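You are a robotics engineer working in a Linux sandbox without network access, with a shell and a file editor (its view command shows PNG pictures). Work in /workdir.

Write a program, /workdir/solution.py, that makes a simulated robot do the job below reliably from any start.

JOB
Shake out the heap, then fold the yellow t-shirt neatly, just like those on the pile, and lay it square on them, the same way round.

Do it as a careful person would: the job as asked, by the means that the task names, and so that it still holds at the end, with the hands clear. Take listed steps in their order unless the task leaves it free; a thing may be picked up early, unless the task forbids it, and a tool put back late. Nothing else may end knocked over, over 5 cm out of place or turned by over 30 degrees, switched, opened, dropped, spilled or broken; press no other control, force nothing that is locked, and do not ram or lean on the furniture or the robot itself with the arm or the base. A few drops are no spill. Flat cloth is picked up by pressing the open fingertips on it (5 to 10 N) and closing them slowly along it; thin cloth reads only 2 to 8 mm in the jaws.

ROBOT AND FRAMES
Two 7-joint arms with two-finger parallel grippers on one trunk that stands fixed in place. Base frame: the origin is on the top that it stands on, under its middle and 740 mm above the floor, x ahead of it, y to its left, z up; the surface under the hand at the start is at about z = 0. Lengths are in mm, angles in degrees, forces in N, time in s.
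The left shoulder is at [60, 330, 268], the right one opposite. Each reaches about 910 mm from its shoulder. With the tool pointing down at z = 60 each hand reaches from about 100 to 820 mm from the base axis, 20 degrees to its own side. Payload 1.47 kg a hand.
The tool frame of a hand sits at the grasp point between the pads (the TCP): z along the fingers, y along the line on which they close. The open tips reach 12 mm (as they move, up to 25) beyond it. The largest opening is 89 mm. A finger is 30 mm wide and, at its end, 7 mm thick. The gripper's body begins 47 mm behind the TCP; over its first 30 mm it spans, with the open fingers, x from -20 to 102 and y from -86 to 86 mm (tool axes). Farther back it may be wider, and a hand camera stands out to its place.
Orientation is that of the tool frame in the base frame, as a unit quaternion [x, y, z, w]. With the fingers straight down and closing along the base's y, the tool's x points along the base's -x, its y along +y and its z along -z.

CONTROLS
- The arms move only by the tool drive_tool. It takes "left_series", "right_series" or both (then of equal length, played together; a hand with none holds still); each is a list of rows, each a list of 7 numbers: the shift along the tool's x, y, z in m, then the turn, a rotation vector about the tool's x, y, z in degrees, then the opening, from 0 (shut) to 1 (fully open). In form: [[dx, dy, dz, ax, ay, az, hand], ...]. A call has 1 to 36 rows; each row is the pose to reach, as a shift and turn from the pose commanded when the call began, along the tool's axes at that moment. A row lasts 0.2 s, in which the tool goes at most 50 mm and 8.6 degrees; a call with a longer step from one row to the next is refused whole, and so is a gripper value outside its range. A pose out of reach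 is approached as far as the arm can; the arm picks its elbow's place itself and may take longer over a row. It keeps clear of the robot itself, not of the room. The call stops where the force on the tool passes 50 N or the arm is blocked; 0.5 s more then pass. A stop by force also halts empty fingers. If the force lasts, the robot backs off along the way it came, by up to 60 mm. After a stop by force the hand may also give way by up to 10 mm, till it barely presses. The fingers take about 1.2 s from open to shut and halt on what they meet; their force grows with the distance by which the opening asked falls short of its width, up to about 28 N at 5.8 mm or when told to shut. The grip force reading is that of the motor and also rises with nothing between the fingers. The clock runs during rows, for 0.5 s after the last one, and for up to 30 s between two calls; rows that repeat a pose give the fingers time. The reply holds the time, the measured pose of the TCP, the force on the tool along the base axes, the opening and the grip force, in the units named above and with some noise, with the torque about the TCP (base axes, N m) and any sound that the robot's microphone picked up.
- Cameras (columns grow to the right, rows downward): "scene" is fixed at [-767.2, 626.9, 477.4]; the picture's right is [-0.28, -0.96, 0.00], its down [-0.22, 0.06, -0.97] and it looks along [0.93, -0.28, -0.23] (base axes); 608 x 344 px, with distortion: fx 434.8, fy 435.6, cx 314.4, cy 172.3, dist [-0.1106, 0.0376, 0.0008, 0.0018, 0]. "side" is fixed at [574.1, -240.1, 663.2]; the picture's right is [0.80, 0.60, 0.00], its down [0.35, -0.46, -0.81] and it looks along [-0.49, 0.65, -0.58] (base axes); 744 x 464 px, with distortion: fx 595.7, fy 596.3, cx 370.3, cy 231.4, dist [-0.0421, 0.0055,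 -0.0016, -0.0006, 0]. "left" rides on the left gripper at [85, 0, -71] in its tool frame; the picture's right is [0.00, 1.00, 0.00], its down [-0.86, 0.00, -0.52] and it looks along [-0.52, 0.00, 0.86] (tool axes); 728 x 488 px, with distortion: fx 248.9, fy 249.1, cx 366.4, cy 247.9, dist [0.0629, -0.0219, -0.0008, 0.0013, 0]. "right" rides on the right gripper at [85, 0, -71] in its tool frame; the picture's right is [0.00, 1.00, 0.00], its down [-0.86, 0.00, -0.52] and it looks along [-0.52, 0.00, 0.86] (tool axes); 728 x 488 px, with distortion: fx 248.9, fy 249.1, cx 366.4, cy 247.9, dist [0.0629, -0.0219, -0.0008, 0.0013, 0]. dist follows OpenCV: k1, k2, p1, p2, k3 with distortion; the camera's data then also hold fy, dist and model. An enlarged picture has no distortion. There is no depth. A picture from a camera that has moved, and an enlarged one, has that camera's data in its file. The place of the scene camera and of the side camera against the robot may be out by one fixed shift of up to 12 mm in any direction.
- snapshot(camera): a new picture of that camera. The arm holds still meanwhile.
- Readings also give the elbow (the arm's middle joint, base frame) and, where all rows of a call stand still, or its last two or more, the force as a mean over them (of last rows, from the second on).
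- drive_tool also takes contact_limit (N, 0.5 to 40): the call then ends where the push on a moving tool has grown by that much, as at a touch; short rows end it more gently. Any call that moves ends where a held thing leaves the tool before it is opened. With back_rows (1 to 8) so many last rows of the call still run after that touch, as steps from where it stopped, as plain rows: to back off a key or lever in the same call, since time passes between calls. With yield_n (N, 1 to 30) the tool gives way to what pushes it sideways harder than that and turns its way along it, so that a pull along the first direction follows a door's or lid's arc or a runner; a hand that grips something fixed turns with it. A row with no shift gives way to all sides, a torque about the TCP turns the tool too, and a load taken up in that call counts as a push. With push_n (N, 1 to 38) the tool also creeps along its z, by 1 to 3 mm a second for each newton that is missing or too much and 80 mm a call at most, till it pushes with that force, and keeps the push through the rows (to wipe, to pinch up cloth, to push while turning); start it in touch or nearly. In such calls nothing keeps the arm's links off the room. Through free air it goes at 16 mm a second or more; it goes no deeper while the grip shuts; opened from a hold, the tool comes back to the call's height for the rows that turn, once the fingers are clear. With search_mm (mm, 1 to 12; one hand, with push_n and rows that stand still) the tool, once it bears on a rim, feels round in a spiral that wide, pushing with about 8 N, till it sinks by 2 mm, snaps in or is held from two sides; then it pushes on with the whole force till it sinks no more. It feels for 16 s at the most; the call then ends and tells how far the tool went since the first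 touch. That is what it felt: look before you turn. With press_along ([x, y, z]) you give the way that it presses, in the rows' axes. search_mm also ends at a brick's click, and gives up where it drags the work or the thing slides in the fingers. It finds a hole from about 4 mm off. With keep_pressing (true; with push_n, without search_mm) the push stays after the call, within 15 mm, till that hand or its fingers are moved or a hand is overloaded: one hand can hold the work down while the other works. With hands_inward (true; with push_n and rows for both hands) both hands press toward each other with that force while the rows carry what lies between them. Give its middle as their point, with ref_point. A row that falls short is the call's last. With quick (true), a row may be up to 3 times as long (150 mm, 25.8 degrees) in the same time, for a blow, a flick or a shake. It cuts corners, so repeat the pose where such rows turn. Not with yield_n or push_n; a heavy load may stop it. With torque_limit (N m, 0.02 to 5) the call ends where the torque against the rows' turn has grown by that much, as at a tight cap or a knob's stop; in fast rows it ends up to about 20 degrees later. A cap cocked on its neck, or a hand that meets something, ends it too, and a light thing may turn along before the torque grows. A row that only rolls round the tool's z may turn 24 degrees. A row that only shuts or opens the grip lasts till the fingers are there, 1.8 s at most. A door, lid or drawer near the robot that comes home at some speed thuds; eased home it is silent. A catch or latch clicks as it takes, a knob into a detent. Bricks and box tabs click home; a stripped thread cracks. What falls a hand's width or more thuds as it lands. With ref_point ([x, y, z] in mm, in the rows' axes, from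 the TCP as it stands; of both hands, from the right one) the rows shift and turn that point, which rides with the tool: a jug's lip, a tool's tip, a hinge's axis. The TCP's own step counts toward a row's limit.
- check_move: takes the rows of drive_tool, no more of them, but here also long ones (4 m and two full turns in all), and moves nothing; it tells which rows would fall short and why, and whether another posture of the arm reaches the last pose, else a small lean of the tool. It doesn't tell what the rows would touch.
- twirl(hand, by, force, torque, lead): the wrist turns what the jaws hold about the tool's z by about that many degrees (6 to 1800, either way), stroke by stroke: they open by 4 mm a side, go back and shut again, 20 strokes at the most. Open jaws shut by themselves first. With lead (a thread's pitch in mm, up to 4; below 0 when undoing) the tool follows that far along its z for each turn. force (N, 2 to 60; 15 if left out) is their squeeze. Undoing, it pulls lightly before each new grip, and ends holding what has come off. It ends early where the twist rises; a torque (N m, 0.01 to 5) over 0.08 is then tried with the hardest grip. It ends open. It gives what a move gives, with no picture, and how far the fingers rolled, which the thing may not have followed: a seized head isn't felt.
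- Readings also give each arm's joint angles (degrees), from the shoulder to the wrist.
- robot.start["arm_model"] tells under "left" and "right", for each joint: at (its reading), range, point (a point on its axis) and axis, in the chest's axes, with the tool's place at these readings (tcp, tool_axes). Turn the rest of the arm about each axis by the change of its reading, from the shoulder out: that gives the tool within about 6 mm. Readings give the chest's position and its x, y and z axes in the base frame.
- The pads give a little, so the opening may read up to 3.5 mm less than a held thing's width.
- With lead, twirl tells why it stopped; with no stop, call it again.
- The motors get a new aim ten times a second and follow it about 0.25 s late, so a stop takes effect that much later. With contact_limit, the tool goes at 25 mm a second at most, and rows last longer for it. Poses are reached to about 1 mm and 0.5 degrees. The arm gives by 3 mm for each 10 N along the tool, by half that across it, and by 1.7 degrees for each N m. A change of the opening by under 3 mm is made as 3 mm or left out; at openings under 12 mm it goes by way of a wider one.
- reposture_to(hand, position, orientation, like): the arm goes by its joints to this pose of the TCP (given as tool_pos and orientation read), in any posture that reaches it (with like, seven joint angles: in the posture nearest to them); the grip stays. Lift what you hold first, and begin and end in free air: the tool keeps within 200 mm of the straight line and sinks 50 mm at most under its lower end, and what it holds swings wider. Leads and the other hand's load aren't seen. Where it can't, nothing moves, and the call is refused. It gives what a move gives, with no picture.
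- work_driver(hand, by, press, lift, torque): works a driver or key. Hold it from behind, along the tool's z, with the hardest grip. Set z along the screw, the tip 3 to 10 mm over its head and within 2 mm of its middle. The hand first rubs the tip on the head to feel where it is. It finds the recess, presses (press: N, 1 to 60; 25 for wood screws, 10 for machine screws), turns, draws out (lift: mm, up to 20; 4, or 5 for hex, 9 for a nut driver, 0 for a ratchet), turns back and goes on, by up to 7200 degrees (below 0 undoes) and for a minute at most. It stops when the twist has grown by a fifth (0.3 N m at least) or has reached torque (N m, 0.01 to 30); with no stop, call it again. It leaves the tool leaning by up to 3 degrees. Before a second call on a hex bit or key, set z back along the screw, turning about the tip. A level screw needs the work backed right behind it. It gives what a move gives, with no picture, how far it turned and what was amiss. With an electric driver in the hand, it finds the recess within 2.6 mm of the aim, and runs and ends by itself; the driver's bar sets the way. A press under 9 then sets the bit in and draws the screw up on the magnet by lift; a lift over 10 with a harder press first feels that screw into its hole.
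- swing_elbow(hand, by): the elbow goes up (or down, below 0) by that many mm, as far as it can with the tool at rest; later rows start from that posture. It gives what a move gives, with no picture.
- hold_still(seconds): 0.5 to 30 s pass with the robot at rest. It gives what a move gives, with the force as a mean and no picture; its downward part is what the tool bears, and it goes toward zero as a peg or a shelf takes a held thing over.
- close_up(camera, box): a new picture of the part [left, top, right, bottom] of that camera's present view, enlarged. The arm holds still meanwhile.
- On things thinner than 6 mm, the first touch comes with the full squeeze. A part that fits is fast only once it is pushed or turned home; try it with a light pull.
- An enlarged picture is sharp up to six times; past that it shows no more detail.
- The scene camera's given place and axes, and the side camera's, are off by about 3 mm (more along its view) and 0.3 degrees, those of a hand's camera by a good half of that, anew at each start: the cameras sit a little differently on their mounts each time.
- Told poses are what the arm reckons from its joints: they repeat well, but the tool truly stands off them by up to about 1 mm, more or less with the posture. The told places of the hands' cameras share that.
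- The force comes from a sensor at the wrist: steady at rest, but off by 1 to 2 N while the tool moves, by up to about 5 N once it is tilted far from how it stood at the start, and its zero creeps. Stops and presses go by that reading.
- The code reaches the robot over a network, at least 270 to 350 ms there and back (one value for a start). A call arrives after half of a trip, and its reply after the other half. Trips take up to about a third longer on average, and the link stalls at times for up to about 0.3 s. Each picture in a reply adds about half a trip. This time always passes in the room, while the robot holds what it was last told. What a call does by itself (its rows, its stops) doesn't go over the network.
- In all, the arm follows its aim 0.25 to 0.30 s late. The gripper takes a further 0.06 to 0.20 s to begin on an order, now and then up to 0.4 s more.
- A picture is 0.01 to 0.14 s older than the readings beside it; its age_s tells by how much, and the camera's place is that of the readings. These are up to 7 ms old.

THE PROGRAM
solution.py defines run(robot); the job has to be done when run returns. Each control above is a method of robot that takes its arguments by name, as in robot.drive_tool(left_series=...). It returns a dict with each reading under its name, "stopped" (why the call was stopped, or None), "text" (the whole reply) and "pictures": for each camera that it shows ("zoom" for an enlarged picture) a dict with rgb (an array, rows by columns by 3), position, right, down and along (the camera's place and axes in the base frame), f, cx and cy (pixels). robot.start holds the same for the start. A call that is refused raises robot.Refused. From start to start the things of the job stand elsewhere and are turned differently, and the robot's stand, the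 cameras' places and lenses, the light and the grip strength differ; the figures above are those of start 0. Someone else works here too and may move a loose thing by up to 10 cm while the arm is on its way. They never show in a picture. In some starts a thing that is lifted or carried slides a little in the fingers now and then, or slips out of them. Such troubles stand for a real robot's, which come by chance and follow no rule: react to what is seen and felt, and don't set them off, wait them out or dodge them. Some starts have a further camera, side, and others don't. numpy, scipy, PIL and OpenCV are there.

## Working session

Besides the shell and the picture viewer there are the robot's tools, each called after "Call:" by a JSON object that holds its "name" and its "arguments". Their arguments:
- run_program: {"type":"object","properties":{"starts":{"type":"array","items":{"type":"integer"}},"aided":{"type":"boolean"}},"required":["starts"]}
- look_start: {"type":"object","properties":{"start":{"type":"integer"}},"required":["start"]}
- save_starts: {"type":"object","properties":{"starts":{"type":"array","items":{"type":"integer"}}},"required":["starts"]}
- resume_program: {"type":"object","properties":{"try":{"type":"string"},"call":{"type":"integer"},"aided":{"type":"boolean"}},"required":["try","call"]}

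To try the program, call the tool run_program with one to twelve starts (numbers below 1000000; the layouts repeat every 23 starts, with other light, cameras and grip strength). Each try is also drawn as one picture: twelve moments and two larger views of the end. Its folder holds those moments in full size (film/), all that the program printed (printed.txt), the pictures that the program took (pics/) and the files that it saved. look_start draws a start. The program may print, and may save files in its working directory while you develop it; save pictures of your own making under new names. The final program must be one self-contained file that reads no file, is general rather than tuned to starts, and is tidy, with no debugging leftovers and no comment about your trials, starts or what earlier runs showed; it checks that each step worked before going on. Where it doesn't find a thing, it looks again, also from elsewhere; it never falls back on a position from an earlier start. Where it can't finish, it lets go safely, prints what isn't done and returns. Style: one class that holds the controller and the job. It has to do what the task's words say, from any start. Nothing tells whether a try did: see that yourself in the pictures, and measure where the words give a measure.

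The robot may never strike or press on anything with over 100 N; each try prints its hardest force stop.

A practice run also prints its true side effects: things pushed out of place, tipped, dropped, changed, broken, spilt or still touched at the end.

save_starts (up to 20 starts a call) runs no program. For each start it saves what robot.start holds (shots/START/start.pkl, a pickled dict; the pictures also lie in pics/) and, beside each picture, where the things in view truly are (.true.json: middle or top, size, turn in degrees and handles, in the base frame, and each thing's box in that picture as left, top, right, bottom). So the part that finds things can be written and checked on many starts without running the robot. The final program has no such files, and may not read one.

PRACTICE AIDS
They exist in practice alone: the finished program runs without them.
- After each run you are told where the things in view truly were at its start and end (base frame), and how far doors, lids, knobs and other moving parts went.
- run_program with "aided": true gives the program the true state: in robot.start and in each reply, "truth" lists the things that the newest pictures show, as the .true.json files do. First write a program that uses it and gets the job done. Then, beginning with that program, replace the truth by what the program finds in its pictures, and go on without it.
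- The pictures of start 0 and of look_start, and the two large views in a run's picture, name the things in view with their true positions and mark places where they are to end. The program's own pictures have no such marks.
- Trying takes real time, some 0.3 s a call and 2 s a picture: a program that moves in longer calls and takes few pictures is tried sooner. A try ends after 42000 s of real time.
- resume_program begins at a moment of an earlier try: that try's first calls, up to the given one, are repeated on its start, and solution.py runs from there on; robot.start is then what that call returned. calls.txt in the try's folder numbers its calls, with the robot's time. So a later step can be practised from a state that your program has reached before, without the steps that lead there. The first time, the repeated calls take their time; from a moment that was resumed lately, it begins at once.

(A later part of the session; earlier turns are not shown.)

```bash
cd /workdir && sed -n 1,420p src/core.py
```

```text
"""Shake out a t-shirt, fold it like those on the pile and lay it on them.

Lengths are in mm, angles in degrees. A frame is (x, y, heading) on the table, with u along
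the heading and v to its left. A box is (frame, half sizes, height). A hand is placed by its
fingertips, by the heading of its camera's side and by its lean: the way and the angle by
which the fingers tip from straight down.
"""
import itertools
from types import SimpleNamespace

import cv2
import numpy as np
from scipy.ndimage import binary_dilation, gaussian_filter1d, grey_closing, map_coordinates
from scipy.signal import find_peaks
from scipy.spatial.transform import Rotation

LEFT, RIGHT = HANDS = "left", "right"
SIDE = {LEFT: 1, RIGHT: -1}
OTHER = {LEFT: RIGHT, RIGHT: LEFT}

# The robot.
SHOULDER = {hand: np.array([60.0, 330.0 * SIDE[hand], 268.0]) for hand in HANDS}
UPPER_ARM, FOREARM, WRIST_OFFSET, WRIST_TO_TIP, TCP_TO_TIP = 298.0, 351.0, 76.0, 270.0, 23.0
FULL_OPENING = 89.0
EMPTY_OPENING = 0.8
PARK = {LEFT: (340, 370, 330), RIGHT: (350, -300, 300)}
# Spheres that cover a hand: x, y, z from the fingertips, radius, and y per mm of opening.
HAND_SPHERES = np.array([
    (0, 5, -18, 16, 0.5), (0, -5, -18, 16, -0.5), (0, 24, -70, 20, 0.5), (0, -24, -70, 20, -0.5),
    (84, 0, -88, 24, 0), (-52, 0, -122, 28, 0), (-52, 0, -150, 28, 0), (0, 0, -100, 40, 0),
    (0, 0, -145, 42, 0), (0, 0, -190, 50, 0), (0, 0, -235, 55, 0), (0, 0, -280, 55, 0)])
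FINGERS, HAND_PARTS = 2, len(HAND_SPHERES)
RADII = np.r_[HAND_SPHERES[:, 3], 60, 55, 55, 70, 115, 60, 60, 65, 65, 65]
LEANS = np.array([lean for lean in itertools.product(range(-65, 66, 5), repeat=2)
                  if np.hypot(*lean) <= 66], float)

# A t-shirt, roughly; the folds go by what is measured.
SHIRT_LENGTH, HEM_WIDTH, SLEEVE_SPAN = 415.0, 315.0, 470.0

# Top views have one pixel to the mm: column and row are x and y from this corner.
MAP_CORNER, MAP_SIZE = np.array([0, -400]), (820, 1250)


def heading(angle):
    return np.array([np.cos(np.radians(angle)), np.sin(np.radians(angle))])


def bearing(vector):
    return float(np.degrees(np.arctan2(vector[1], vector[0])))


def wrap(angle):
    return (angle + 180) % 360 - 180


def length(vectors):
    return np.linalg.norm(vectors, axis=-1)


def to_base(frame, points):
    return frame[:2] + np.asarray(points) @ [heading(frame[2]), heading(frame[2] + 90)]


def to_frame(frame, points):
    return (np.asarray(points) - frame[:2]) @ np.c_[heading(frame[2]), heading(frame[2] + 90)]


def spot(frame, u, v, z):
    return np.append(to_base(frame, (u, v)), z)


def box_gap(box, points):
    """Distance of 3D points from a box that stands on the table; below zero inside it."""
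    frame, half, height = box
    beyond = np.concatenate([np.abs(to_frame(frame, points[..., :2])) - half,
                             points[..., 2:] - height], axis=-1)
    return length(np.maximum(beyond, 0)) + np.minimum(beyond.max(axis=-1), 0)


def tool_rotation(lean, camera):
    tipping = np.asarray(lean, float) @ [[0, -1, 0], [1, 0, 0]]
    upright = Rotation.from_euler("xz", [180, camera], degrees=True)
    return Rotation.from_rotvec(tipping, degrees=True) * upright


class ShirtFolder:
    class Setback(Exception):
        """A step did not come out as it should."""

    def __init__(self, robot):
        self.robot = robot
        self.state = robot.start
        self.opening = {hand: self.width(hand) for hand in HANDS}
        self.aim = {hand: (np.zeros(2), 0.0) for hand in HANDS}
        self.held = set()
        self.table_end = np.array([np.inf, np.inf])
        self.obstacles = []
        self.pile = self.pile_print = self.site = None
        self.shirt = self.outline = self.shade = self.shirt_print = None
        self.last_held, self.missed = [], []
        self.on_pile = False

    # ---------------------------------------------------------------- arm model

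    def width(self, hand):
        return self.state[hand + "_gripper_width"]

    def pose(self, hand):
        rotation = Rotation.from_quat(self.state[hand + "_orientation"])
        return self.state[hand + "_tool_pos"] + rotation.apply([0, 0, TCP_TO_TIP]), rotation

    def tip(self, hand):
        return self.pose(hand)[0]

    def spheres(self, hand, tip, rotation):
        """Centres of the spheres round hand and arm (elbow up), and the wrist's distance."""
        axes = rotation.as_matrix().reshape(-1, 3, 3)
        local = HAND_SPHERES[:, :3] + np.outer(HAND_SPHERES[:, 4] * self.opening[hand], [0, 1, 0])
        parts = np.reshape(tip, (-1, 1, 3)) + np.einsum("nij,kj->nki", axes, local)
        along = axes[:, :, 2]
        flange = tip - WRIST_TO_TIP * along - SHOULDER[hand]
        radial = flange * [1, 1, 0] / length(flange[:, :2])[:, None]
        outward = radial - along * (radial * along).sum(axis=1, keepdims=True)
        wrist = flange - WRIST_OFFSET * outward / length(outward)[:, None]
        reach = length(wrist)[:, None]
        upward = (wrist * radial).sum(axis=1, keepdims=True) * [0, 0, 1] - wrist[:, 2:] * radial
        share = np.clip((UPPER_ARM**2 - FOREARM**2 + reach**2) / (2 * reach), -UPPER_ARM, UPPER_ARM)
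        elbow = (share * wrist + np.sqrt(UPPER_ARM**2 - share**2) * upward) / reach
        arm = [wrist + part * (elbow - wrist) for part in (0, 0.25, 0.5, 0.75, 1)]
        arm += [elbow * part for part in (0.67, 0.33, 0)]
        arm += [np.broadcast_to([0, 0, drop], elbow.shape) for drop in (-100, -200)]
        return np.concatenate([parts, SHOULDER[hand] + np.stack(arm, axis=1)], axis=1), reach[:, 0]

    def room_gaps(self, centres):
        """How far each sphere is from the walls, the table and the things on it."""
        gaps = (self.table_end + (8, 0) - centres[..., :2]).min(axis=-1)
        gaps[:, FINGERS:] = np.minimum(gaps[:, FINGERS:], centres[:, FINGERS:, 2])
        for box in self.obstacles:
            gaps = np.minimum(gaps, box_gap(box, centres) - 5)
        if self.pile is not None:
            gaps[:, FINGERS:] = np.minimum(gaps, box_gap(self.pile, centres))[:, FINGERS:]
        return gaps - RADII

    def choose_lean(self, hand, goal, other=None, level=False):
        """The lean nearest to the goal's that is in reach and clear of all, and its cost."""
        tip, wish, camera = goal
        leans = wish + LEANS
        centres, reach = self.spheres(hand, tip, tool_rotation(leans, camera))
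        own = length(centres[:, FINGERS:HAND_PARTS, None] - centres[:, None, -4:])
        own = (own - RADII[-4:]).min(axis=2) - RADII[FINGERS:HAND_PARTS]
        lack = np.maximum(8 - self.room_gaps(centres), 0).sum(axis=1)
        lack += np.maximum(10 - own, 0).sum(axis=1) / 2
        lack += 2 * np.maximum(reach - 628, 0) + np.maximum(185 - reach, 0)
        if other is not None:
            apart = length(centres[:, :-4, None] - other) - RADII - RADII[:-4, None]
            lack += np.maximum(12 - apart.min(axis=(1, 2)), 0)
        cost = length(LEANS) + 3 * lack + 5 * np.maximum(length(leans) - 70, 0)
        if level:
            cost += 2 * np.abs(LEANS @ heading(camera + 90))
        best = cost.argmin()
        return leans[best], cost[best]

    def plan(self, goals, level=False):
        """Poses for goals {hand: (tip, wished lean, camera)} that suit each other."""
        poses = {hand: self.pose(hand) for hand in HANDS if hand not in goals}
        for hand in list(goals) if len(goals) == 1 else (LEFT, RIGHT, LEFT):
            other = poses.get(OTHER[hand])
            if other is not None:
                other = self.spheres(OTHER[hand], *other)[0][0]
            lean, _ = self.choose_lean(hand, goals[hand], other, level)
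            poses[hand] = goals[hand][0], tool_rotation(lean, goals[hand][2])
        return {hand: poses[hand] for hand in goals}

    @staticmethod
    def posture(hand, tip, rotation):
        """Joint angles that reach a pose with the elbow up and the arm in one plane."""
        along = rotation.apply([0, 0, 1])
        flange = tip - WRIST_TO_TIP * along - SHOULDER[hand]
        way = bearing(flange)
        pitch = bearing((-along[2], along[:2] @ heading(way)))
        wrist = (length(flange[:2]), flange[2]) - WRIST_OFFSET * heading(pitch)
        bend = (wrist @ wrist - UPPER_ARM**2 - FOREARM**2) / (2 * UPPER_ARM * FOREARM)
        bend = np.degrees(np.arccos(np.clip(bend, -1, 1)))
        shoulder = bearing(wrist[::-1]) - bearing((UPPER_ARM, 0) + FOREARM * heading(bend)) - 10
        elbow = bend + 23
        roll = bearing((tool_rotation(pitch * heading(way), way).inv() * rotation).apply([1, 0, 0]))
        side = SIDE[hand]
        angles = -side * way, shoulder, 0, elbow, 0, 180 - pitch - shoulder - elbow, -side * roll
        return [float(angle) for angle in angles]

    # ---------------------------------------------------------------- moving

    def call(self, control, **arguments):
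        try:
            reply = getattr(self.robot, control)(**arguments)
        except self.robot.Refused as refusal:
            raise self.Setback(f"{control} was refused: {refusal}") from None
        if "left_tool_pos" in reply:
            self.state = reply
        for hand in sorted(self.held):
            if self.width(hand) < EMPTY_OPENING:
                raise self.Setback(f"the cloth slipped from the {hand} hand")
        return reply

    def glide(self, stops, pace=45.0, **options):
        """Go straight through stops {hand: (tip, rotation, opening)}; True if a touch ended it."""
        poses = {hand: self.pose(hand) for hand in stops[0]}
        rows = []
        for stop in stops:
            turns = {hand: (poses[hand][1].inv() * stop[hand][1]).as_rotvec() for hand in stop}
            count = max(max(length(stop[hand][0] - poses[hand][0]) / pace,
                            np.degrees(length(turns[hand])) / 8) for hand in stop)
            for part in np.linspace(0, 1, max(int(np.ceil(count)), 1) + 1)[1:]:
                rows.append({hand: (tip + part * (stop[hand][0] - tip),
                                    rotation * Rotation.from_rotvec(part * turns[hand]),
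                                    stop[hand][2]) for hand, (tip, rotation) in poses.items()})
            poses = {hand: stop[hand][:2] for hand in stop}
        self.guard(rows)
        for first in range(0, len(rows), 36):
            part = rows[first:first + 36]
            series = {hand + "_series": self.series(hand, part) for hand in poses}
            self.opening.update({hand: part[-1][hand][2] for hand in poses})
            stopped = self.call("drive_tool", **series, **options)["stopped"]
            if stopped and "contact_limit" in options:
                return True
            if stopped:
                raise self.Setback(stopped)
            for hand in poses:
                if "push_n" not in options and length(self.tip(hand) - part[-1][hand][0]) > 15:
                    raise self.Setback(f"the {hand} hand fell short")
        return False

    def series(self, hand, rows):
        start = np.array(self.state[hand + "_tool_pos"])
        back = self.pose(hand)[1].inv()
        return [[*(back.apply(tip - rotation.apply([0, 0, TCP_TO_TIP]) - start) / 1000).tolist(),
                 *(back * rotation).as_rotvec(degrees=True).tolist(),
                 float(np.clip(opening / FULL_OPENING, 0, 1))]
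                for tip, rotation, opening in (row[hand] for row in rows)]

    def guard(self, rows):
        """Refuse rows that would take a hand into a wall, the table or a thing on it."""
        for hand in rows[0]:
            tips, rotations = zip(self.pose(hand), *(row[hand][:2] for row in rows))
            centres, _ = self.spheres(hand, np.array(tips), Rotation.concatenate(rotations))
            gaps = self.room_gaps(centres)[:, :HAND_PARTS].min(axis=1)
            if gaps.min() < min(gaps[0] - 2, -8):
                raise self.Setback(f"no room for the {hand} hand")

    def goal(self, hand, tip, lean=(0, 0), camera=None):
        camera = self.aim[hand][1] if camera is None else camera
        return np.array(tip, float), np.array(lean, float), float(camera)

    def move(self, *stops, pace=45.0, **options):
        """Go through stops {hand: (tip[, lean[, camera]])}, leaning the hands as they need."""
        last = {hand: (self.tip(hand), *self.aim[hand]) for hand in stops[0]}
        poses = []
        for stop in stops:
            goals = {hand: self.goal(hand, *stop[hand]) for hand in stop}
            count = max(max(length(goals[hand][0] - last[hand][0]) / 130,
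                            abs(goals[hand][2] - last[hand][2]) / 45) for hand in stop)
            for part in np.linspace(0, 1, max(int(np.ceil(count)), 1) + 1)[1:]:
                between = {hand: [a + part * (b - a) for a, b in zip(last[hand], goals[hand])]
                           for hand in stop}
                poses.append({hand: (*pose, self.opening[hand])
                              for hand, pose in self.plan(between).items()})
            self.aim.update({hand: goal[1:] for hand, goal in goals.items()})
            last = goals
        return self.glide(poses, pace, **options)

    def nudge(self, *shifts, opening=None, pace=45.0, **options):
        """Go through shifts {hand: vector} from where the hands are, without turning them."""
        stops = [{hand: (self.tip(hand) + vector, self.pose(hand)[1],
                         self.opening[hand] if opening is None else opening)
                  for hand, vector in shift.items()} for shift in shifts]
        return self.glide(stops, pace, **options)

    def travel(self, goals):
        """Take empty hands through free air to goals, which also straightens their arms."""
        for hand, (tip, rotation) in self.plan(goals).items():
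            now, turned = self.pose(hand)
            if length(tip - now) < 3 and (turned.inv() * rotation).magnitude() < 0.03:
                continue
            self.call("reposture_to", hand=hand, orientation=rotation.as_quat().tolist(),
                      position=(tip - rotation.apply([0, 0, TCP_TO_TIP])).tolist(),
                      like=self.posture(hand, tip, rotation))
            self.aim[hand] = goals[hand][1:]
            if length(self.tip(hand) - tip) > 15:
                raise self.Setback(f"the {hand} hand fell short")

    def park(self, hand):
        self.travel({hand: self.goal(hand, PARK[hand], camera=0)})

    def free_air(self, points, height):
        """Places near points {hand: point} where the hands can turn as they like."""
        shift = np.minimum(self.table_end - (190, 160) - np.max([*points.values()], axis=0)[:2], 0)
        ways = {hand: point[:2] + shift - SHOULDER[hand][:2] for hand, point in points.items()}
        return {hand: np.append(SHOULDER[hand][:2] + way * np.clip(length(way), 260, 800) / length(way), height)
                for hand, way in ways.items()}

    # ---------------------------------------------------------------- handling cloth

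    def choose_grip(self, hand, point, cameras, lean=(0, 0)):
        """The goal at a point with the camera heading that leaves the hand most at ease."""
        outward = bearing(point[:2] - SHOULDER[hand][:2])
        goals = [self.goal(hand, point, lean, camera) for camera in cameras
                 if abs(camera - outward) < 160]
        if not goals:
            raise self.Setback(f"the {hand} hand cannot turn that far")
        return min(goals, key=lambda goal: self.choose_lean(hand, goal, level=True)[1]
                   + abs(goal[2] - cameras[0]) / 8)

    def resting(self, goals, opening):
        """A stop at goals for which the lowest corner of the open fingertips is at their height."""
        self.opening.update({hand: opening for hand in goals})
        return {hand: (tip + (0, 0, np.abs(rotation.as_matrix()[2, :2]) @ (12, opening / 2 + 5)),
                       rotation, opening)
                for hand, (tip, rotation) in self.plan(goals, level=True).items()}

    @staticmethod
    def raised(stop, height):
        return {hand: (tip + (0, 0, height), *rest) for hand, (tip, *rest) in stop.items()}

    def approach(self, goals, opening):
        """Bring empty hands to a place above their goals."""
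        starts = self.free_air({hand: goal[0] for hand, goal in goals.items()}, 190)
        self.travel({hand: (starts[hand], *goal[1:]) for hand, goal in goals.items()})
        self.opening.update({hand: opening for hand in goals})
        self.move({hand: (goal[0] + (0, 0, 95), *goal[1:]) for hand, goal in goals.items()})

    def pinch(self, grips, opening=40.0, slide=None, feel=False):
        """Press the open fingertips on the cloth at grips {hand: goal} and close them on it."""
        hands = [hand for hand in HANDS if hand in grips]
        self.missed += [grips[hand][0][:2] for hand in hands]
        self.approach({hand: grips[hand] for hand in hands}, opening)
        for _ in range(3):
            stop = self.raised(self.resting({hand: grips[hand] for hand in hands}, opening), 7)
            self.glide([stop], pace=30, **({"contact_limit": 5} if feel else {}))
            shut = [{}, {}]
            for hand in hands:
                closing = heading(grips[hand][2] + 90)
                shift = closing * (closing @ slide[hand] if slide else 0)
                shut[0][hand] = *self.pose(hand), opening
                shut[1][hand] = self.tip(hand) + np.append(shift, 0), self.pose(hand)[1], 0
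            self.glide(shut, push_n=8)
            self.held.update(hand for hand in hands if self.width(hand) >= EMPTY_OPENING)
            hands = [hand for hand in hands if hand not in self.held]
            if not hands:
                self.missed.clear()
                return
            opening += 10
            self.nudge({hand: (0, 0, 20) for hand in hands})
            self.nudge({hand: (0, 0, 0) for hand in hands}, opening=opening)
        raise self.Setback("the fingers closed on nothing")

    def pat(self, frame, points, height=0.0):
        """Press lumps flat with the left fingertips at points (u, v), as deep as felt at the first."""
        goals = [{LEFT: self.goal(LEFT, spot(frame, u, v, height), camera=frame[2])} for u, v in points]
        self.approach(goals[0], 30)
        stops = [self.resting(goal, 30) for goal in goals]
        self.glide([self.raised(stops[0], 30)])
        self.glide(stops[:1], contact_limit=7)
        self.nudge({LEFT: (0, 0, 0)}, {LEFT: (0, 0, 0)}, push_n=7)
        floor = self.tip(LEFT)[2] - stops[0][LEFT][0][2]
        self.note("floor", z=floor)
        self.glide([self.raised(stop, floor + up) for stop in stops for up in (36, 0, 0, 36, 36)][3:])
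        self.rise([LEFT])

    def release(self, ways=None, opening=22.0):
        """Let the cloth go, slip the fingers off it along ways {hand: 2D} and rise."""
        hands = sorted(self.held)
        self.held.clear()
        ways = {hand: np.append(ways[hand] if ways else (0, 0), 0) for hand in hands}
        self.nudge({hand: (0, 0, 0) for hand in hands}, opening=opening)
        self.move(*({hand: (self.tip(hand) + off * ways[hand] + (0, 0, up), self.aim[hand][0])
                     for hand in hands} for off, up in ((18, 14), (22, 45))), pace=20)
        self.rise(hands)

    def rise(self, hands):
        """Take empty hands up and away from the walls, the right one first."""
        self.move({hand: (self.tip(hand) + (0, 0, 70), self.aim[hand][0] / 2) for hand in hands})
        for hand in sorted(hands, reverse=True):
            self.opening[hand] = FULL_OPENING
            self.move({hand: (self.free_air({hand: self.tip(hand)}, max(self.tip(hand)[2], 190))[hand],)})
            if hand == RIGHT:
                self.park(RIGHT)

    def shake(self):
        beats = [{hand: (0, 0, z) for hand in sorted(self.held)} for z in (-70, -70, 0, 0) * 2]
        self.nudge(*beats, pace=140, quick=True)

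    def stretch(self, most):
        """Draw the hands apart until the cloth is taut or spans the most; return its span."""
        across = self.tip(LEFT) - self.tip(RIGHT)
        span = length(across)
        if span > most - 8:
            return span
        shift = {hand: SIDE[hand] * across / span * (most - span) / 2 for hand in HANDS}
        taut = self.nudge(shift, contact_limit=3)
        return length(self.tip(LEFT) - self.tip(RIGHT)) - 12 * taut

    def set_down(self):
        """Draw what is still held out over the site and take both hands away."""
        self.held = {hand for hand in self.held if self.width(hand) >= EMPTY_OPENING}
        carrier = min(self.held, default=None)
        idle = [hand for hand in HANDS if hand != carrier]
        self.held -= set(idle)
        self.nudge({hand: (0, 0, 0) for hand in idle}, opening=30)
        self.rise(idle)
        if carrier:
            self.park(idle[0])
            self.move({carrier: (self.free_air({carrier: self.tip(carrier)}, 450)[carrier], (0, 0))})
            self.move({carrier: (spot(self.site, 10, -110, 500), (0, 0), self.site[2])})
            self.move({carrier: (spot(self.site, 90, -50, 380),)}, {carrier: (spot(self.site, 370, 10, 20),)})
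            self.last_held = [(self.tip(carrier)[:2], 0.4)]
            self.release({carrier: heading(self.site[2])})

    def recover(self, setback):
        print(f"Setback: {setback}.")
        for _ in range(3):
```

```bash
cd /workdir && sed -n 420,800p src/core.py
```

```text
        for _ in range(3):
            try:
                return self.set_down()
            except self.Setback as further:
                print(f"Setback: {further}.")
        raise self.Setback("the hands could not be freed")

    # ---------------------------------------------------------------- seeing

    def photograph(self, x, y, box=(126, 4, 606, 330)):
        """A picture taken by the left hand from above (x, y)."""
        self.park(RIGHT)
        self.travel({LEFT: self.goal(LEFT, (x - 62, y, 380), (12, 0), 0)})
        if self.width(LEFT) < FULL_OPENING - 5:
            self.nudge({LEFT: (0, 0, 0)}, opening=FULL_OPENING)
        return self.balance(self.call("close_up", camera=LEFT, box=list(box))["pictures"]["zoom"])

    @staticmethod
    def balance(picture):
        rgb = cv2.GaussianBlur(picture["rgb"].astype(np.float32), (0, 0), 0.8) + 1
        plain = rgb[rgb[..., 2] > 0.7 * rgb[..., 1]]
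        picture["balanced"] = rgb / np.median(plain, axis=0)
        return picture

    @staticmethod
    def top_view(picture, height):
        """Colours (the table's being 1) on the level plane at that height; 0 where unseen."""
        lens = [[picture["f"], 0, picture["cx"]], [0, picture["f"], picture["cy"]], [0, 0, 1]]
        axes = np.array([picture["right"], picture["down"], picture["along"]])
        plane = np.c_[np.eye(3)[:, :2], np.append(MAP_CORNER, height) - picture["position"]]
        return cv2.warpPerspective(picture["balanced"], lens @ axes @ plane, MAP_SIZE,
                                   flags=cv2.INTER_LINEAR | cv2.WARP_INVERSE_MAP)

    @staticmethod
    def blobs(mask, least, neck=3):
        """Outlines of the patches of at least that area, parted at narrow necks; largest first."""
        kernel = cv2.getStructuringElement(cv2.MORPH_ELLIPSE, (neck, neck))
        mask = cv2.morphologyEx(mask.astype(np.uint8), cv2.MORPH_OPEN, kernel)
        contours, _ = cv2.findContours(mask, cv2.RETR_EXTERNAL, cv2.CHAIN_APPROX_NONE)
        return [contour[:, 0] + MAP_CORNER.astype(np.int32)
                for contour in sorted(contours, key=cv2.contourArea, reverse=True)
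                if cv2.contourArea(contour) >= least]

    @staticmethod
    def trace(outline):
        """An outline smoothed, anticlockwise and in steps of 1 mm."""
        points = gaussian_filter1d(outline[::-1].astype(float), 1.5, axis=0, mode="wrap")
        way = np.cumsum(length(points - np.roll(points, 1, axis=0)))
        return np.column_stack([np.interp(np.arange(way[-1]), way, values, period=way[-1])
                                for values in points.T])

    @staticmethod
    def sample(image, points):
        return map_coordinates(image, np.moveaxis(points - MAP_CORNER, -1, 0)[::-1], order=1)

    @staticmethod
    def paint(*outlines):
        mask = np.zeros(MAP_SIZE[::-1], np.uint8)
        for outline in outlines:
            cv2.fillPoly(mask, [np.round(outline - MAP_CORNER).astype(np.int32)], 1)
        return mask > 0

    @staticmethod
    def pixels(mask):
        return np.argwhere(mask)[:, ::-1] + MAP_CORNER

    def cloth_mask(self, view):
        red, green, blue = np.moveaxis(view, -1, 0)
        yellow = (blue < 0.52 * green) & (red < 1.75 * green) & (green > 0.08)
        return self.paint(*self.blobs(yellow, 300))

    def find_prints(self, view):
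        """Frames of the house prints in a view, each heading from walls to roof."""
        red, green, _ = np.moveaxis(view, -1, 0)
        cloth = self.cloth_mask(view)
        roofs, walls = ([self.pixels(self.paint(cv2.convexHull(blob)[:, 0])).mean(axis=0)
                         for blob in self.blobs(cloth & ink, 700)]
                        for ink in (red < 0.95 * green, red > 1.65 * green))
        return [np.append((roof + wall) / 2, bearing(roof - wall))
                for roof in roofs for wall in walls if length(roof - wall) < 60]

    def print_near(self, picture, height, point, radius):
        near = [mark for mark in self.find_prints(self.top_view(picture, height))
                if length(mark[:2] - point[:2]) < radius]
        return min(near, key=lambda mark: length(mark[:2] - point[:2]), default=None)

    @staticmethod
    def edge(points, stations, side):
        """The second coordinate of an outline's edge on one side, at values of the first."""
        return side * np.array([(side * points[np.abs(points[:, 0] - station) < 1.5, 1])
                                .max(initial=-1e3) for station in stations])

    @staticmethod
    def rectangle(outline, way):
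        """Frame and half sizes of the tightest rectangle, heading as near as it can that way."""
        angle = cv2.minAreaRect(outline.astype(np.float32))[2]
        frame = np.array([0, 0, way + (angle - way + 45) % 90 - 45])
        points = to_frame(frame, outline)
        low, high = points.min(axis=0), points.max(axis=0)
        return np.append(to_base(frame, (low + high) / 2), frame[2]), (high - low) / 2

    def find_table_end(self, view):
        """The far and the left edge of the table, from the dark gap before each wall."""
        grey = view.mean(axis=2) * ~binary_dilation(self.cloth_mask(view) | (view[..., 1] == 0), iterations=4)
        x0, y0 = -MAP_CORNER
        bands = grey[y0 + 150:y0 + 480].T, grey[:, x0 + 350:x0 + 650]
        ends = []
        for band, offset, nearest in zip(bands, (x0, y0), (600, 480)):
            profile = np.array([np.median(line[line > 0.1]) if (line > 0.1).mean() > 0.2 else 9
                                for line in band[offset + nearest:]])
            depth = np.where(profile < 9, 1 - profile / grey_closing(profile, 41), 0)
            if depth.max() < 0.08:
                raise self.Setback("the table's edges were not found")
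            ends.append(nearest + np.flatnonzero(depth > 0.8 * depth.max()).mean())
        return np.array(ends)

    def find_obstacles(self, view):
        """Boxes round the dark things, taken as tall, and the coloured ones, taken as flat."""
        red, green, blue = np.moveaxis(view, -1, 0)
        x, y = self.table_end - 15
        table = self.paint(np.array([(230, -400), (x, -400), (x, y), (230, y)]))
        table &= (green > 0) & ~self.cloth_mask(view)
        dark = self.blobs(table & (view.mean(axis=2) < 0.57), 2500, neck=7)
        shadow = (4, 11)
        boxes = [self.rectangle(blob, 0) for blob in dark]
        tall = [(frame, half - shadow, 78) for frame, half in boxes if half.min() > 42]
        labels = [(frame - (28, 0, 0), np.maximum(half - (0, 22), 1), height)
                  for frame, half, height in tall]
        flat = [(*self.rectangle(blob, 0), 8)
                for blob in self.blobs(table & (blue < 0.7 * red), 8000, neck=21)]
        return tall + labels + flat

    def find_pile(self):
        """Look from place to place for the neat rectangle of cloth with a print on it."""
        far, left = self.table_end
        for x, y in ((380, left - 330), (480, left - 250), (380, left - 550), (480, left - 450)):
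            picture = self.photograph(x, y)
            view = self.top_view(picture, 40)
            for blob in self.blobs(self.cloth_mask(view), 20000, neck=41):
                for mark in self.find_prints(view):
                    frame, half = self.rectangle(blob, mark[2])
                    neat = cv2.contourArea(blob) > 0.82 * 4 * half.prod() and half.max() < 160
                    if neat and length(to_frame(frame, mark[:2])) < 60:
                        return frame
        raise self.Setback("the pile was not found")

    def photograph_pile(self, frame):
        return self.photograph(max(frame[0] + 60, 300), min(frame[1] - 20, self.table_end[1] - 170))

    def measure_pile(self):
        """Height from the parallax of the print between two views, outline from above."""
        frame = self.find_pile()
        pictures = self.photograph(max(frame[0] + 60, 340), frame[1] - 250), self.photograph_pile(frame)
        marks = [self.print_near(picture, 40, frame, 130) for picture in pictures]
        if any(mark is None for mark in marks):
            raise self.Setback("the print on the pile was not found")
        slopes = [(mark[:2] - picture["position"][:2]) / (40 - picture["position"][2])
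                  for mark, picture in zip(marks, pictures)]
        closing, miss = slopes[0] - slopes[1], marks[1][:2] - marks[0][:2]
        height = 40 + closing @ miss / (closing @ closing)
        mark = self.print_near(pictures[1], height, frame, 130)
        if mark is None or not 5 < height < 150 or length(miss - (height - 40) * closing) > 6:
            raise self.Setback("the two views of the pile disagree")
        blob = min(self.blobs(self.cloth_mask(self.top_view(pictures[1], height)), 20000, neck=15),
                   key=lambda blob: length(blob.mean(axis=0) - mark[:2]))
        frame, half = self.rectangle(blob, mark[2])
        if half.max() > 160:
            raise self.Setback("the pile's outline is not clear")
        self.pile, self.pile_print = (frame, half, height), mark

    def follow_pile(self, picture, least):
        """Move the pile's box with its print if that has moved by more than the least."""
        frame, half, height = self.pile
        mark = self.print_near(picture, height, self.pile_print, 125)
        if mark is None or length(mark[:2] - self.pile_print[:2]) < least:
            return
        centre = to_base(mark, to_frame(self.pile_print, frame[:2]))
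        frame = np.append(centre, frame[2] + wrap(mark[2] - self.pile_print[2]))
        self.pile, self.pile_print = (frame, half, height), mark
        self.site = self.choose_site()

    def choose_site(self):
        """The frame, from collar to hem, in which the spread shirt has the most room."""
        half = HEM_WIDTH / 2
        body = [(u, side * (half - (SHIRT_LENGTH - u) / 20))
                for u in np.linspace(40, SHIRT_LENGTH, 14) for side in np.linspace(-1, 1, 7)]
        sleeves = [(u, side * 195) for u in (70, 110, 150) for side in (-1, 1)]
        marks = body + sleeves + [(-15, 134), (75, 150)]
        origins = np.array(list(itertools.product(range(180, 271, 10), range(-50, 351, 5))))
        best = -np.inf, None
        for angle in range(-10, 36, 2):
            points = origins[:, None] + to_base(np.array([0, 0, angle]), marks)
            cloth, hanger, sleeve = points[:, :-2], points[:, -2], points[:, -1]
            low = np.concatenate([cloth, np.zeros_like(cloth[..., :1])], axis=-1)
            gaps = np.min([box_gap((frame, half, 1e3), low) + 20 * (height < 20)
                           for frame, half, height in self.obstacles + [self.pile]], axis=0)
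            gaps = np.minimum(gaps, (self.table_end - (35, 60) - cloth).min(axis=-1))
            gap = gaps.min(axis=1)
            score = np.minimum(gap, 10) + np.minimum(gap, 30) / 4 - abs(angle - 9) / 2
            score -= np.maximum(140 - length(hanger - SHOULDER[LEFT][:2]), 0) / 2
            score -= np.maximum(length(sleeve - SHOULDER[RIGHT][:2]) - 700, 0) / 8
            score -= np.abs(origins[:, 0] - 220) / 20
            if score.max() > best[0]:
                best = score.max(), np.append(origins[score.argmax()], angle)
        return best[1].astype(float)

    def survey(self):
        """Find the walls, what stands on the table, the pile and a site to work on."""
        self.park(RIGHT)
        tip, rotation = self.pose(LEFT)
        if tip[1] > 300 and rotation.apply([1, 0, 0])[0] < 0:
            self.glide([{LEFT: (np.array([400.0, 260, 370]), tool_rotation((0, 0), 135), FULL_OPENING)}])
        for x, y in ((520, 250), (550, 320), (480, 180)):
            try:
                view = self.top_view(self.photograph(x, y, box=(40, 0, 690, 290)), 0)
                self.table_end = self.find_table_end(view)
                self.obstacles = self.find_obstacles(view)
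                self.measure_pile()
                self.site = self.choose_site()
                return
            except self.Setback as setback:
                failure = setback
        raise failure

    def find_shirt(self, picture, height):
        """Take the largest patch of cloth beside the pile as the shirt; False if there is none."""
        self.follow_pile(picture, least=12)
        frame, half, top = self.pile
        corners = to_base(frame, (half + 6) * [(1, 1), (1, -1), (-1, -1), (-1, 1)])
        eye = np.array(picture["position"])
        hidden = np.concatenate([eye[:2] + (corners - eye[:2]) * (eye[2] - height) / (eye[2] - z)
                                 for z in (0, top)])
        view = self.top_view(picture, height)
        cloth = self.cloth_mask(view) & ~self.paint(cv2.convexHull(hidden.astype(np.float32))[:, 0])
        patches = self.blobs(cloth, 9000, neck=5)
        if patches:
            self.outline, self.shirt = self.trace(patches[0]), self.paint(patches[0])
            red, green, _ = np.moveaxis(view, -1, 0)
            self.shade = np.log(red + green + 0.01)
            self.shirt_print = (self.shirt & (red < 0.95 * green)).sum() > 300
        return bool(patches)

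    def look(self, height=4.0):
        """Update the shirt's mask, outline and print from above the site."""
        x, y = self.table_end[0] - 235, to_base(self.site, (260, 0))[1]
        for place in ((x, y), (x - 100, y), (x, y - 200), (x, self.table_end[1] - 170)):
            picture = self.photograph(*place)
            if self.find_shirt(picture, height):
                middle = (self.outline[:, 1].min() + self.outline[:, 1].max()) / 2
                if abs(middle - place[1]) > 85:
                    picture = self.photograph(place[0], min(middle, self.table_end[1] - 170))
                    self.find_shirt(picture, height)
                return picture
        raise self.Setback("the shirt was not found")

    def find_stitching(self):
        """For each point of the outline, how dark a thin line runs a hem's depth inside it."""
        along = np.roll(self.outline, -10, axis=0) - np.roll(self.outline, 10, axis=0)
        along /= length(along)[:, None]
        axes = np.stack([along, along[:, ::-1] * (-1, 1)], axis=1)
        steps, depths = np.meshgrid(np.arange(-12, 13, 2), np.arange(7, 25))
        darkness = []
        for slant in np.linspace(-0.16, 0.16, 5):
            patch = np.einsum("dsi,nij->ndsj", np.dstack([steps, depths + slant * steps]), axes)
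            shade = self.sample(self.shade, self.outline[:, None, None] + patch)
            outer, line, inner = shade[:, :-8], shade[:, 4:-4], shade[:, 8:]
            darkness.append(np.quantile((outer + inner) / 2 - line, 0.25, axis=2)
                            - np.abs((outer - inner).mean(axis=2)) / 2)
        return np.max(darkness, axis=(0, 2))

    def find_corners(self, stitching):
        """The outline's tips, each with its chance of being a bare corner of hem or sleeve."""
        count = len(self.outline)
        ahead, behind = (np.roll(self.outline, step, axis=0) - self.outline for step in (-22, 22))
        turn = np.degrees(np.angle(-(ahead @ (1, 1j)) / (behind @ (1, 1j))))
        peaks = find_peaks(np.tile(turn, 3), height=42, distance=25)[0] - count
        detail = cv2.GaussianBlur(self.shade, (0, 0), 1) - cv2.GaussianBlur(self.shade, (0, 0), 2.5)
        corners = []
        for index in peaks[(peaks >= 0) & (peaks < count)]:
            point = self.outline[index]
            edges = [(index + way * np.arange(6, 36)) % count for way in (1, -1)]
            hemmed, plain = sorted(edges, key=lambda edge: -stitching[edge[10:20]].max())
            ways = np.array([self.outline[edge[-1]] - point for edge in (hemmed, plain)])
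            ways /= length(ways)[:, None]
            bent = sum(np.sqrt(np.linalg.eigvalsh(np.cov(self.outline[edge].T))[0] + 1e-9)
                       for edge in edges)
            field = np.array(list(itertools.product(range(8, 44, 2), range(20, 48, 2))))
            rough = self.sample(detail, point + field @ ways).std()
            chance = (np.interp(stitching[hemmed[10:20]].max(), (0.02, 0.07, 0.17, 0.25), (0, 1, 1, 0.3))
                      * np.interp(np.degrees(np.arccos(ways[0] @ ways[1])), (45, 78, 108, 150), (0, 1, 1, 0))
                      * np.interp(bent, (0.8, 3), (1, 0.2)) * np.interp(rough, (0.015, 0.04), (1, 0.3)))
            corners.append(SimpleNamespace(index=index, point=point, chance=chance, held=False,
                                           grip=np.append(point + 27 * heading(bearing(ways.sum(axis=0))), 0)))
        corners = [corner for corner in corners
                   if all(length(corner.grip[:2] - point) > 12 for point in self.missed)]
        for point, chance in self.last_held:
            near = [corner for corner in corners if length(corner.grip[:2] - point) < 60]
            for corner in near:
                corner.held = True
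            if near:
                corner = max(near, key=lambda corner: corner.chance + turn[corner.index] / 180)
                corner.chance = max(corner.chance, chance)
        return corners

    def hem_share(self, stitching, *corners):
        """The share of a whole hem that shows along the outline between two corners."""
        count = len(self.outline)
        first, steps = min(((a.index, (b.index - a.index) % count)
                            for a, b in itertools.permutations(corners)), key=lambda run: run[1])
        span = length(corners[0].point - corners[1].point)
        if not 0.55 < span / HEM_WIDTH < 1.12 or steps > 1.3 * span:
            return 0.0
        return (stitching[(first + np.arange(steps)) % count] > 0.04).mean() * span / HEM_WIDTH

    def measure_flat(self):
        """Frame (collar to hem), length and flaw of the shirt as spread on the site; 1 is a fault."""
        points = to_frame(self.site, self.outline)
        stations = points[:, 0].max() - np.arange(40, 191, 10)
        sides = np.array([self.edge(points, stations, side) for side in (1, -1)])
        axis = np.polyfit(stations, sides.mean(axis=0), 1)
        hull = cv2.convexHull(points.astype(np.float32))[:, 0]
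        collar = min(zip(hull, np.roll(hull, 1, axis=0)),
                     key=lambda ends: length(np.mean(ends, axis=0) - (points[:, 0].min(), axis[1]))
                     - min(length(ends[0] - ends[1]), 100))
        neck = np.mean(collar, axis=0)
        waist = np.array([stations[4], np.polyval(axis, stations[4])])
        frame = np.append(to_base(self.site, neck), self.site[2] + bearing(waist - neck))
        points = to_frame(frame, self.outline)
        size = np.median(self.edge(points[:, ::-1], range(-120, 121, 20), 1))
        shoulders = np.array([self.edge(points[:, ::-1], side * np.arange(60, 116, 5), -1)
                              for side in (1, -1)])
        sleeves = points[points[:, 0] < 200, 1]
        flaws = dict(
            size=abs(size - SHIRT_LENGTH) / 25,
            hem=abs(HEM_WIDTH - 5 - (sides[0] - sides[1])[:3].mean()) / 25,
            sides=max(np.abs(side - np.polyval(np.polyfit(stations, side, 1), stations)).max()
                      for side in sides) / 11,
            neck=abs(neck[1] - np.polyval(axis, neck[0])) / 28,
            collar=abs(length(collar[0] - collar[1]) - 102) / 35,
            skew=np.abs(shoulders[0] - shoulders[1]).mean() / 15,
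            slope=(shoulders.max() - 25) / 22,
            sleeves=(178 - min(sleeves.max(initial=0), -sleeves.min(initial=0))) / 28)
        detail = cv2.GaussianBlur(self.shade, (0, 0), 2) - cv2.GaussianBlur(self.shade, (0, 0), 7)
        back = to_base(frame, list(itertools.product(range(70, 360, 3), range(-85, 86, 3))))
        self.note("flat", frame=frame, length=size, crease=100 * np.quantile(np.abs(self.sample(detail, back)), 0.985), **flaws)
        return frame, size, max(flaws.values())

    def note(self, what, **values):
        pass

    # ---------------------------------------------------------------- shaking out

    def choose_pair(self, stitching, corners):
        """The two corners {hand: corner} best to hang the shirt from, and whether they are the hem's."""
        held = [corner for corner in corners if corner.held]
        if len(self.last_held) == 1 and held:
            lowest = max(corners, key=lambda corner: length(corner.point - held[0].point))
            if length(lowest.point - held[0].point) > SHIRT_LENGTH:
                lowest.chance = max(lowest.chance, 0.35)
        best = 0.0, None, False
        for left, right in itertools.permutations(corners, 2):
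            ridge = left.point - right.point
            share = self.hem_share(stitching, left, right)
            hem = share > 0.42
            worse, better = sorted((left.chance, right.chance))
            if length(ridge) < 190 or abs(wrap(bearing(ridge) - 75)) > 100:
                continue
            if not hem and (worse < 0.3 or left.held and right.held):
                continue
            pair = {LEFT: left, RIGHT: right}
            effort = max(self.choose_lean(hand, goal, level=True)[1]
                         for hand, goal in self.ridge_grips(pair).items())
            score = worse + better / 3 + 2 * share - (length(ridge) > 400) / 4 - (effort / 90)**2
            if score > best[0] and effort < 100:
                best = score, pair, hem
        return best[1:]

    def choose_corner(self, corners):
        """A corner in easy reach that hung free the last time, if there is one."""
        def worth(corner):
            effort = self.choose_lean(LEFT, self.single_grip(corner.grip), level=True)[1]
```

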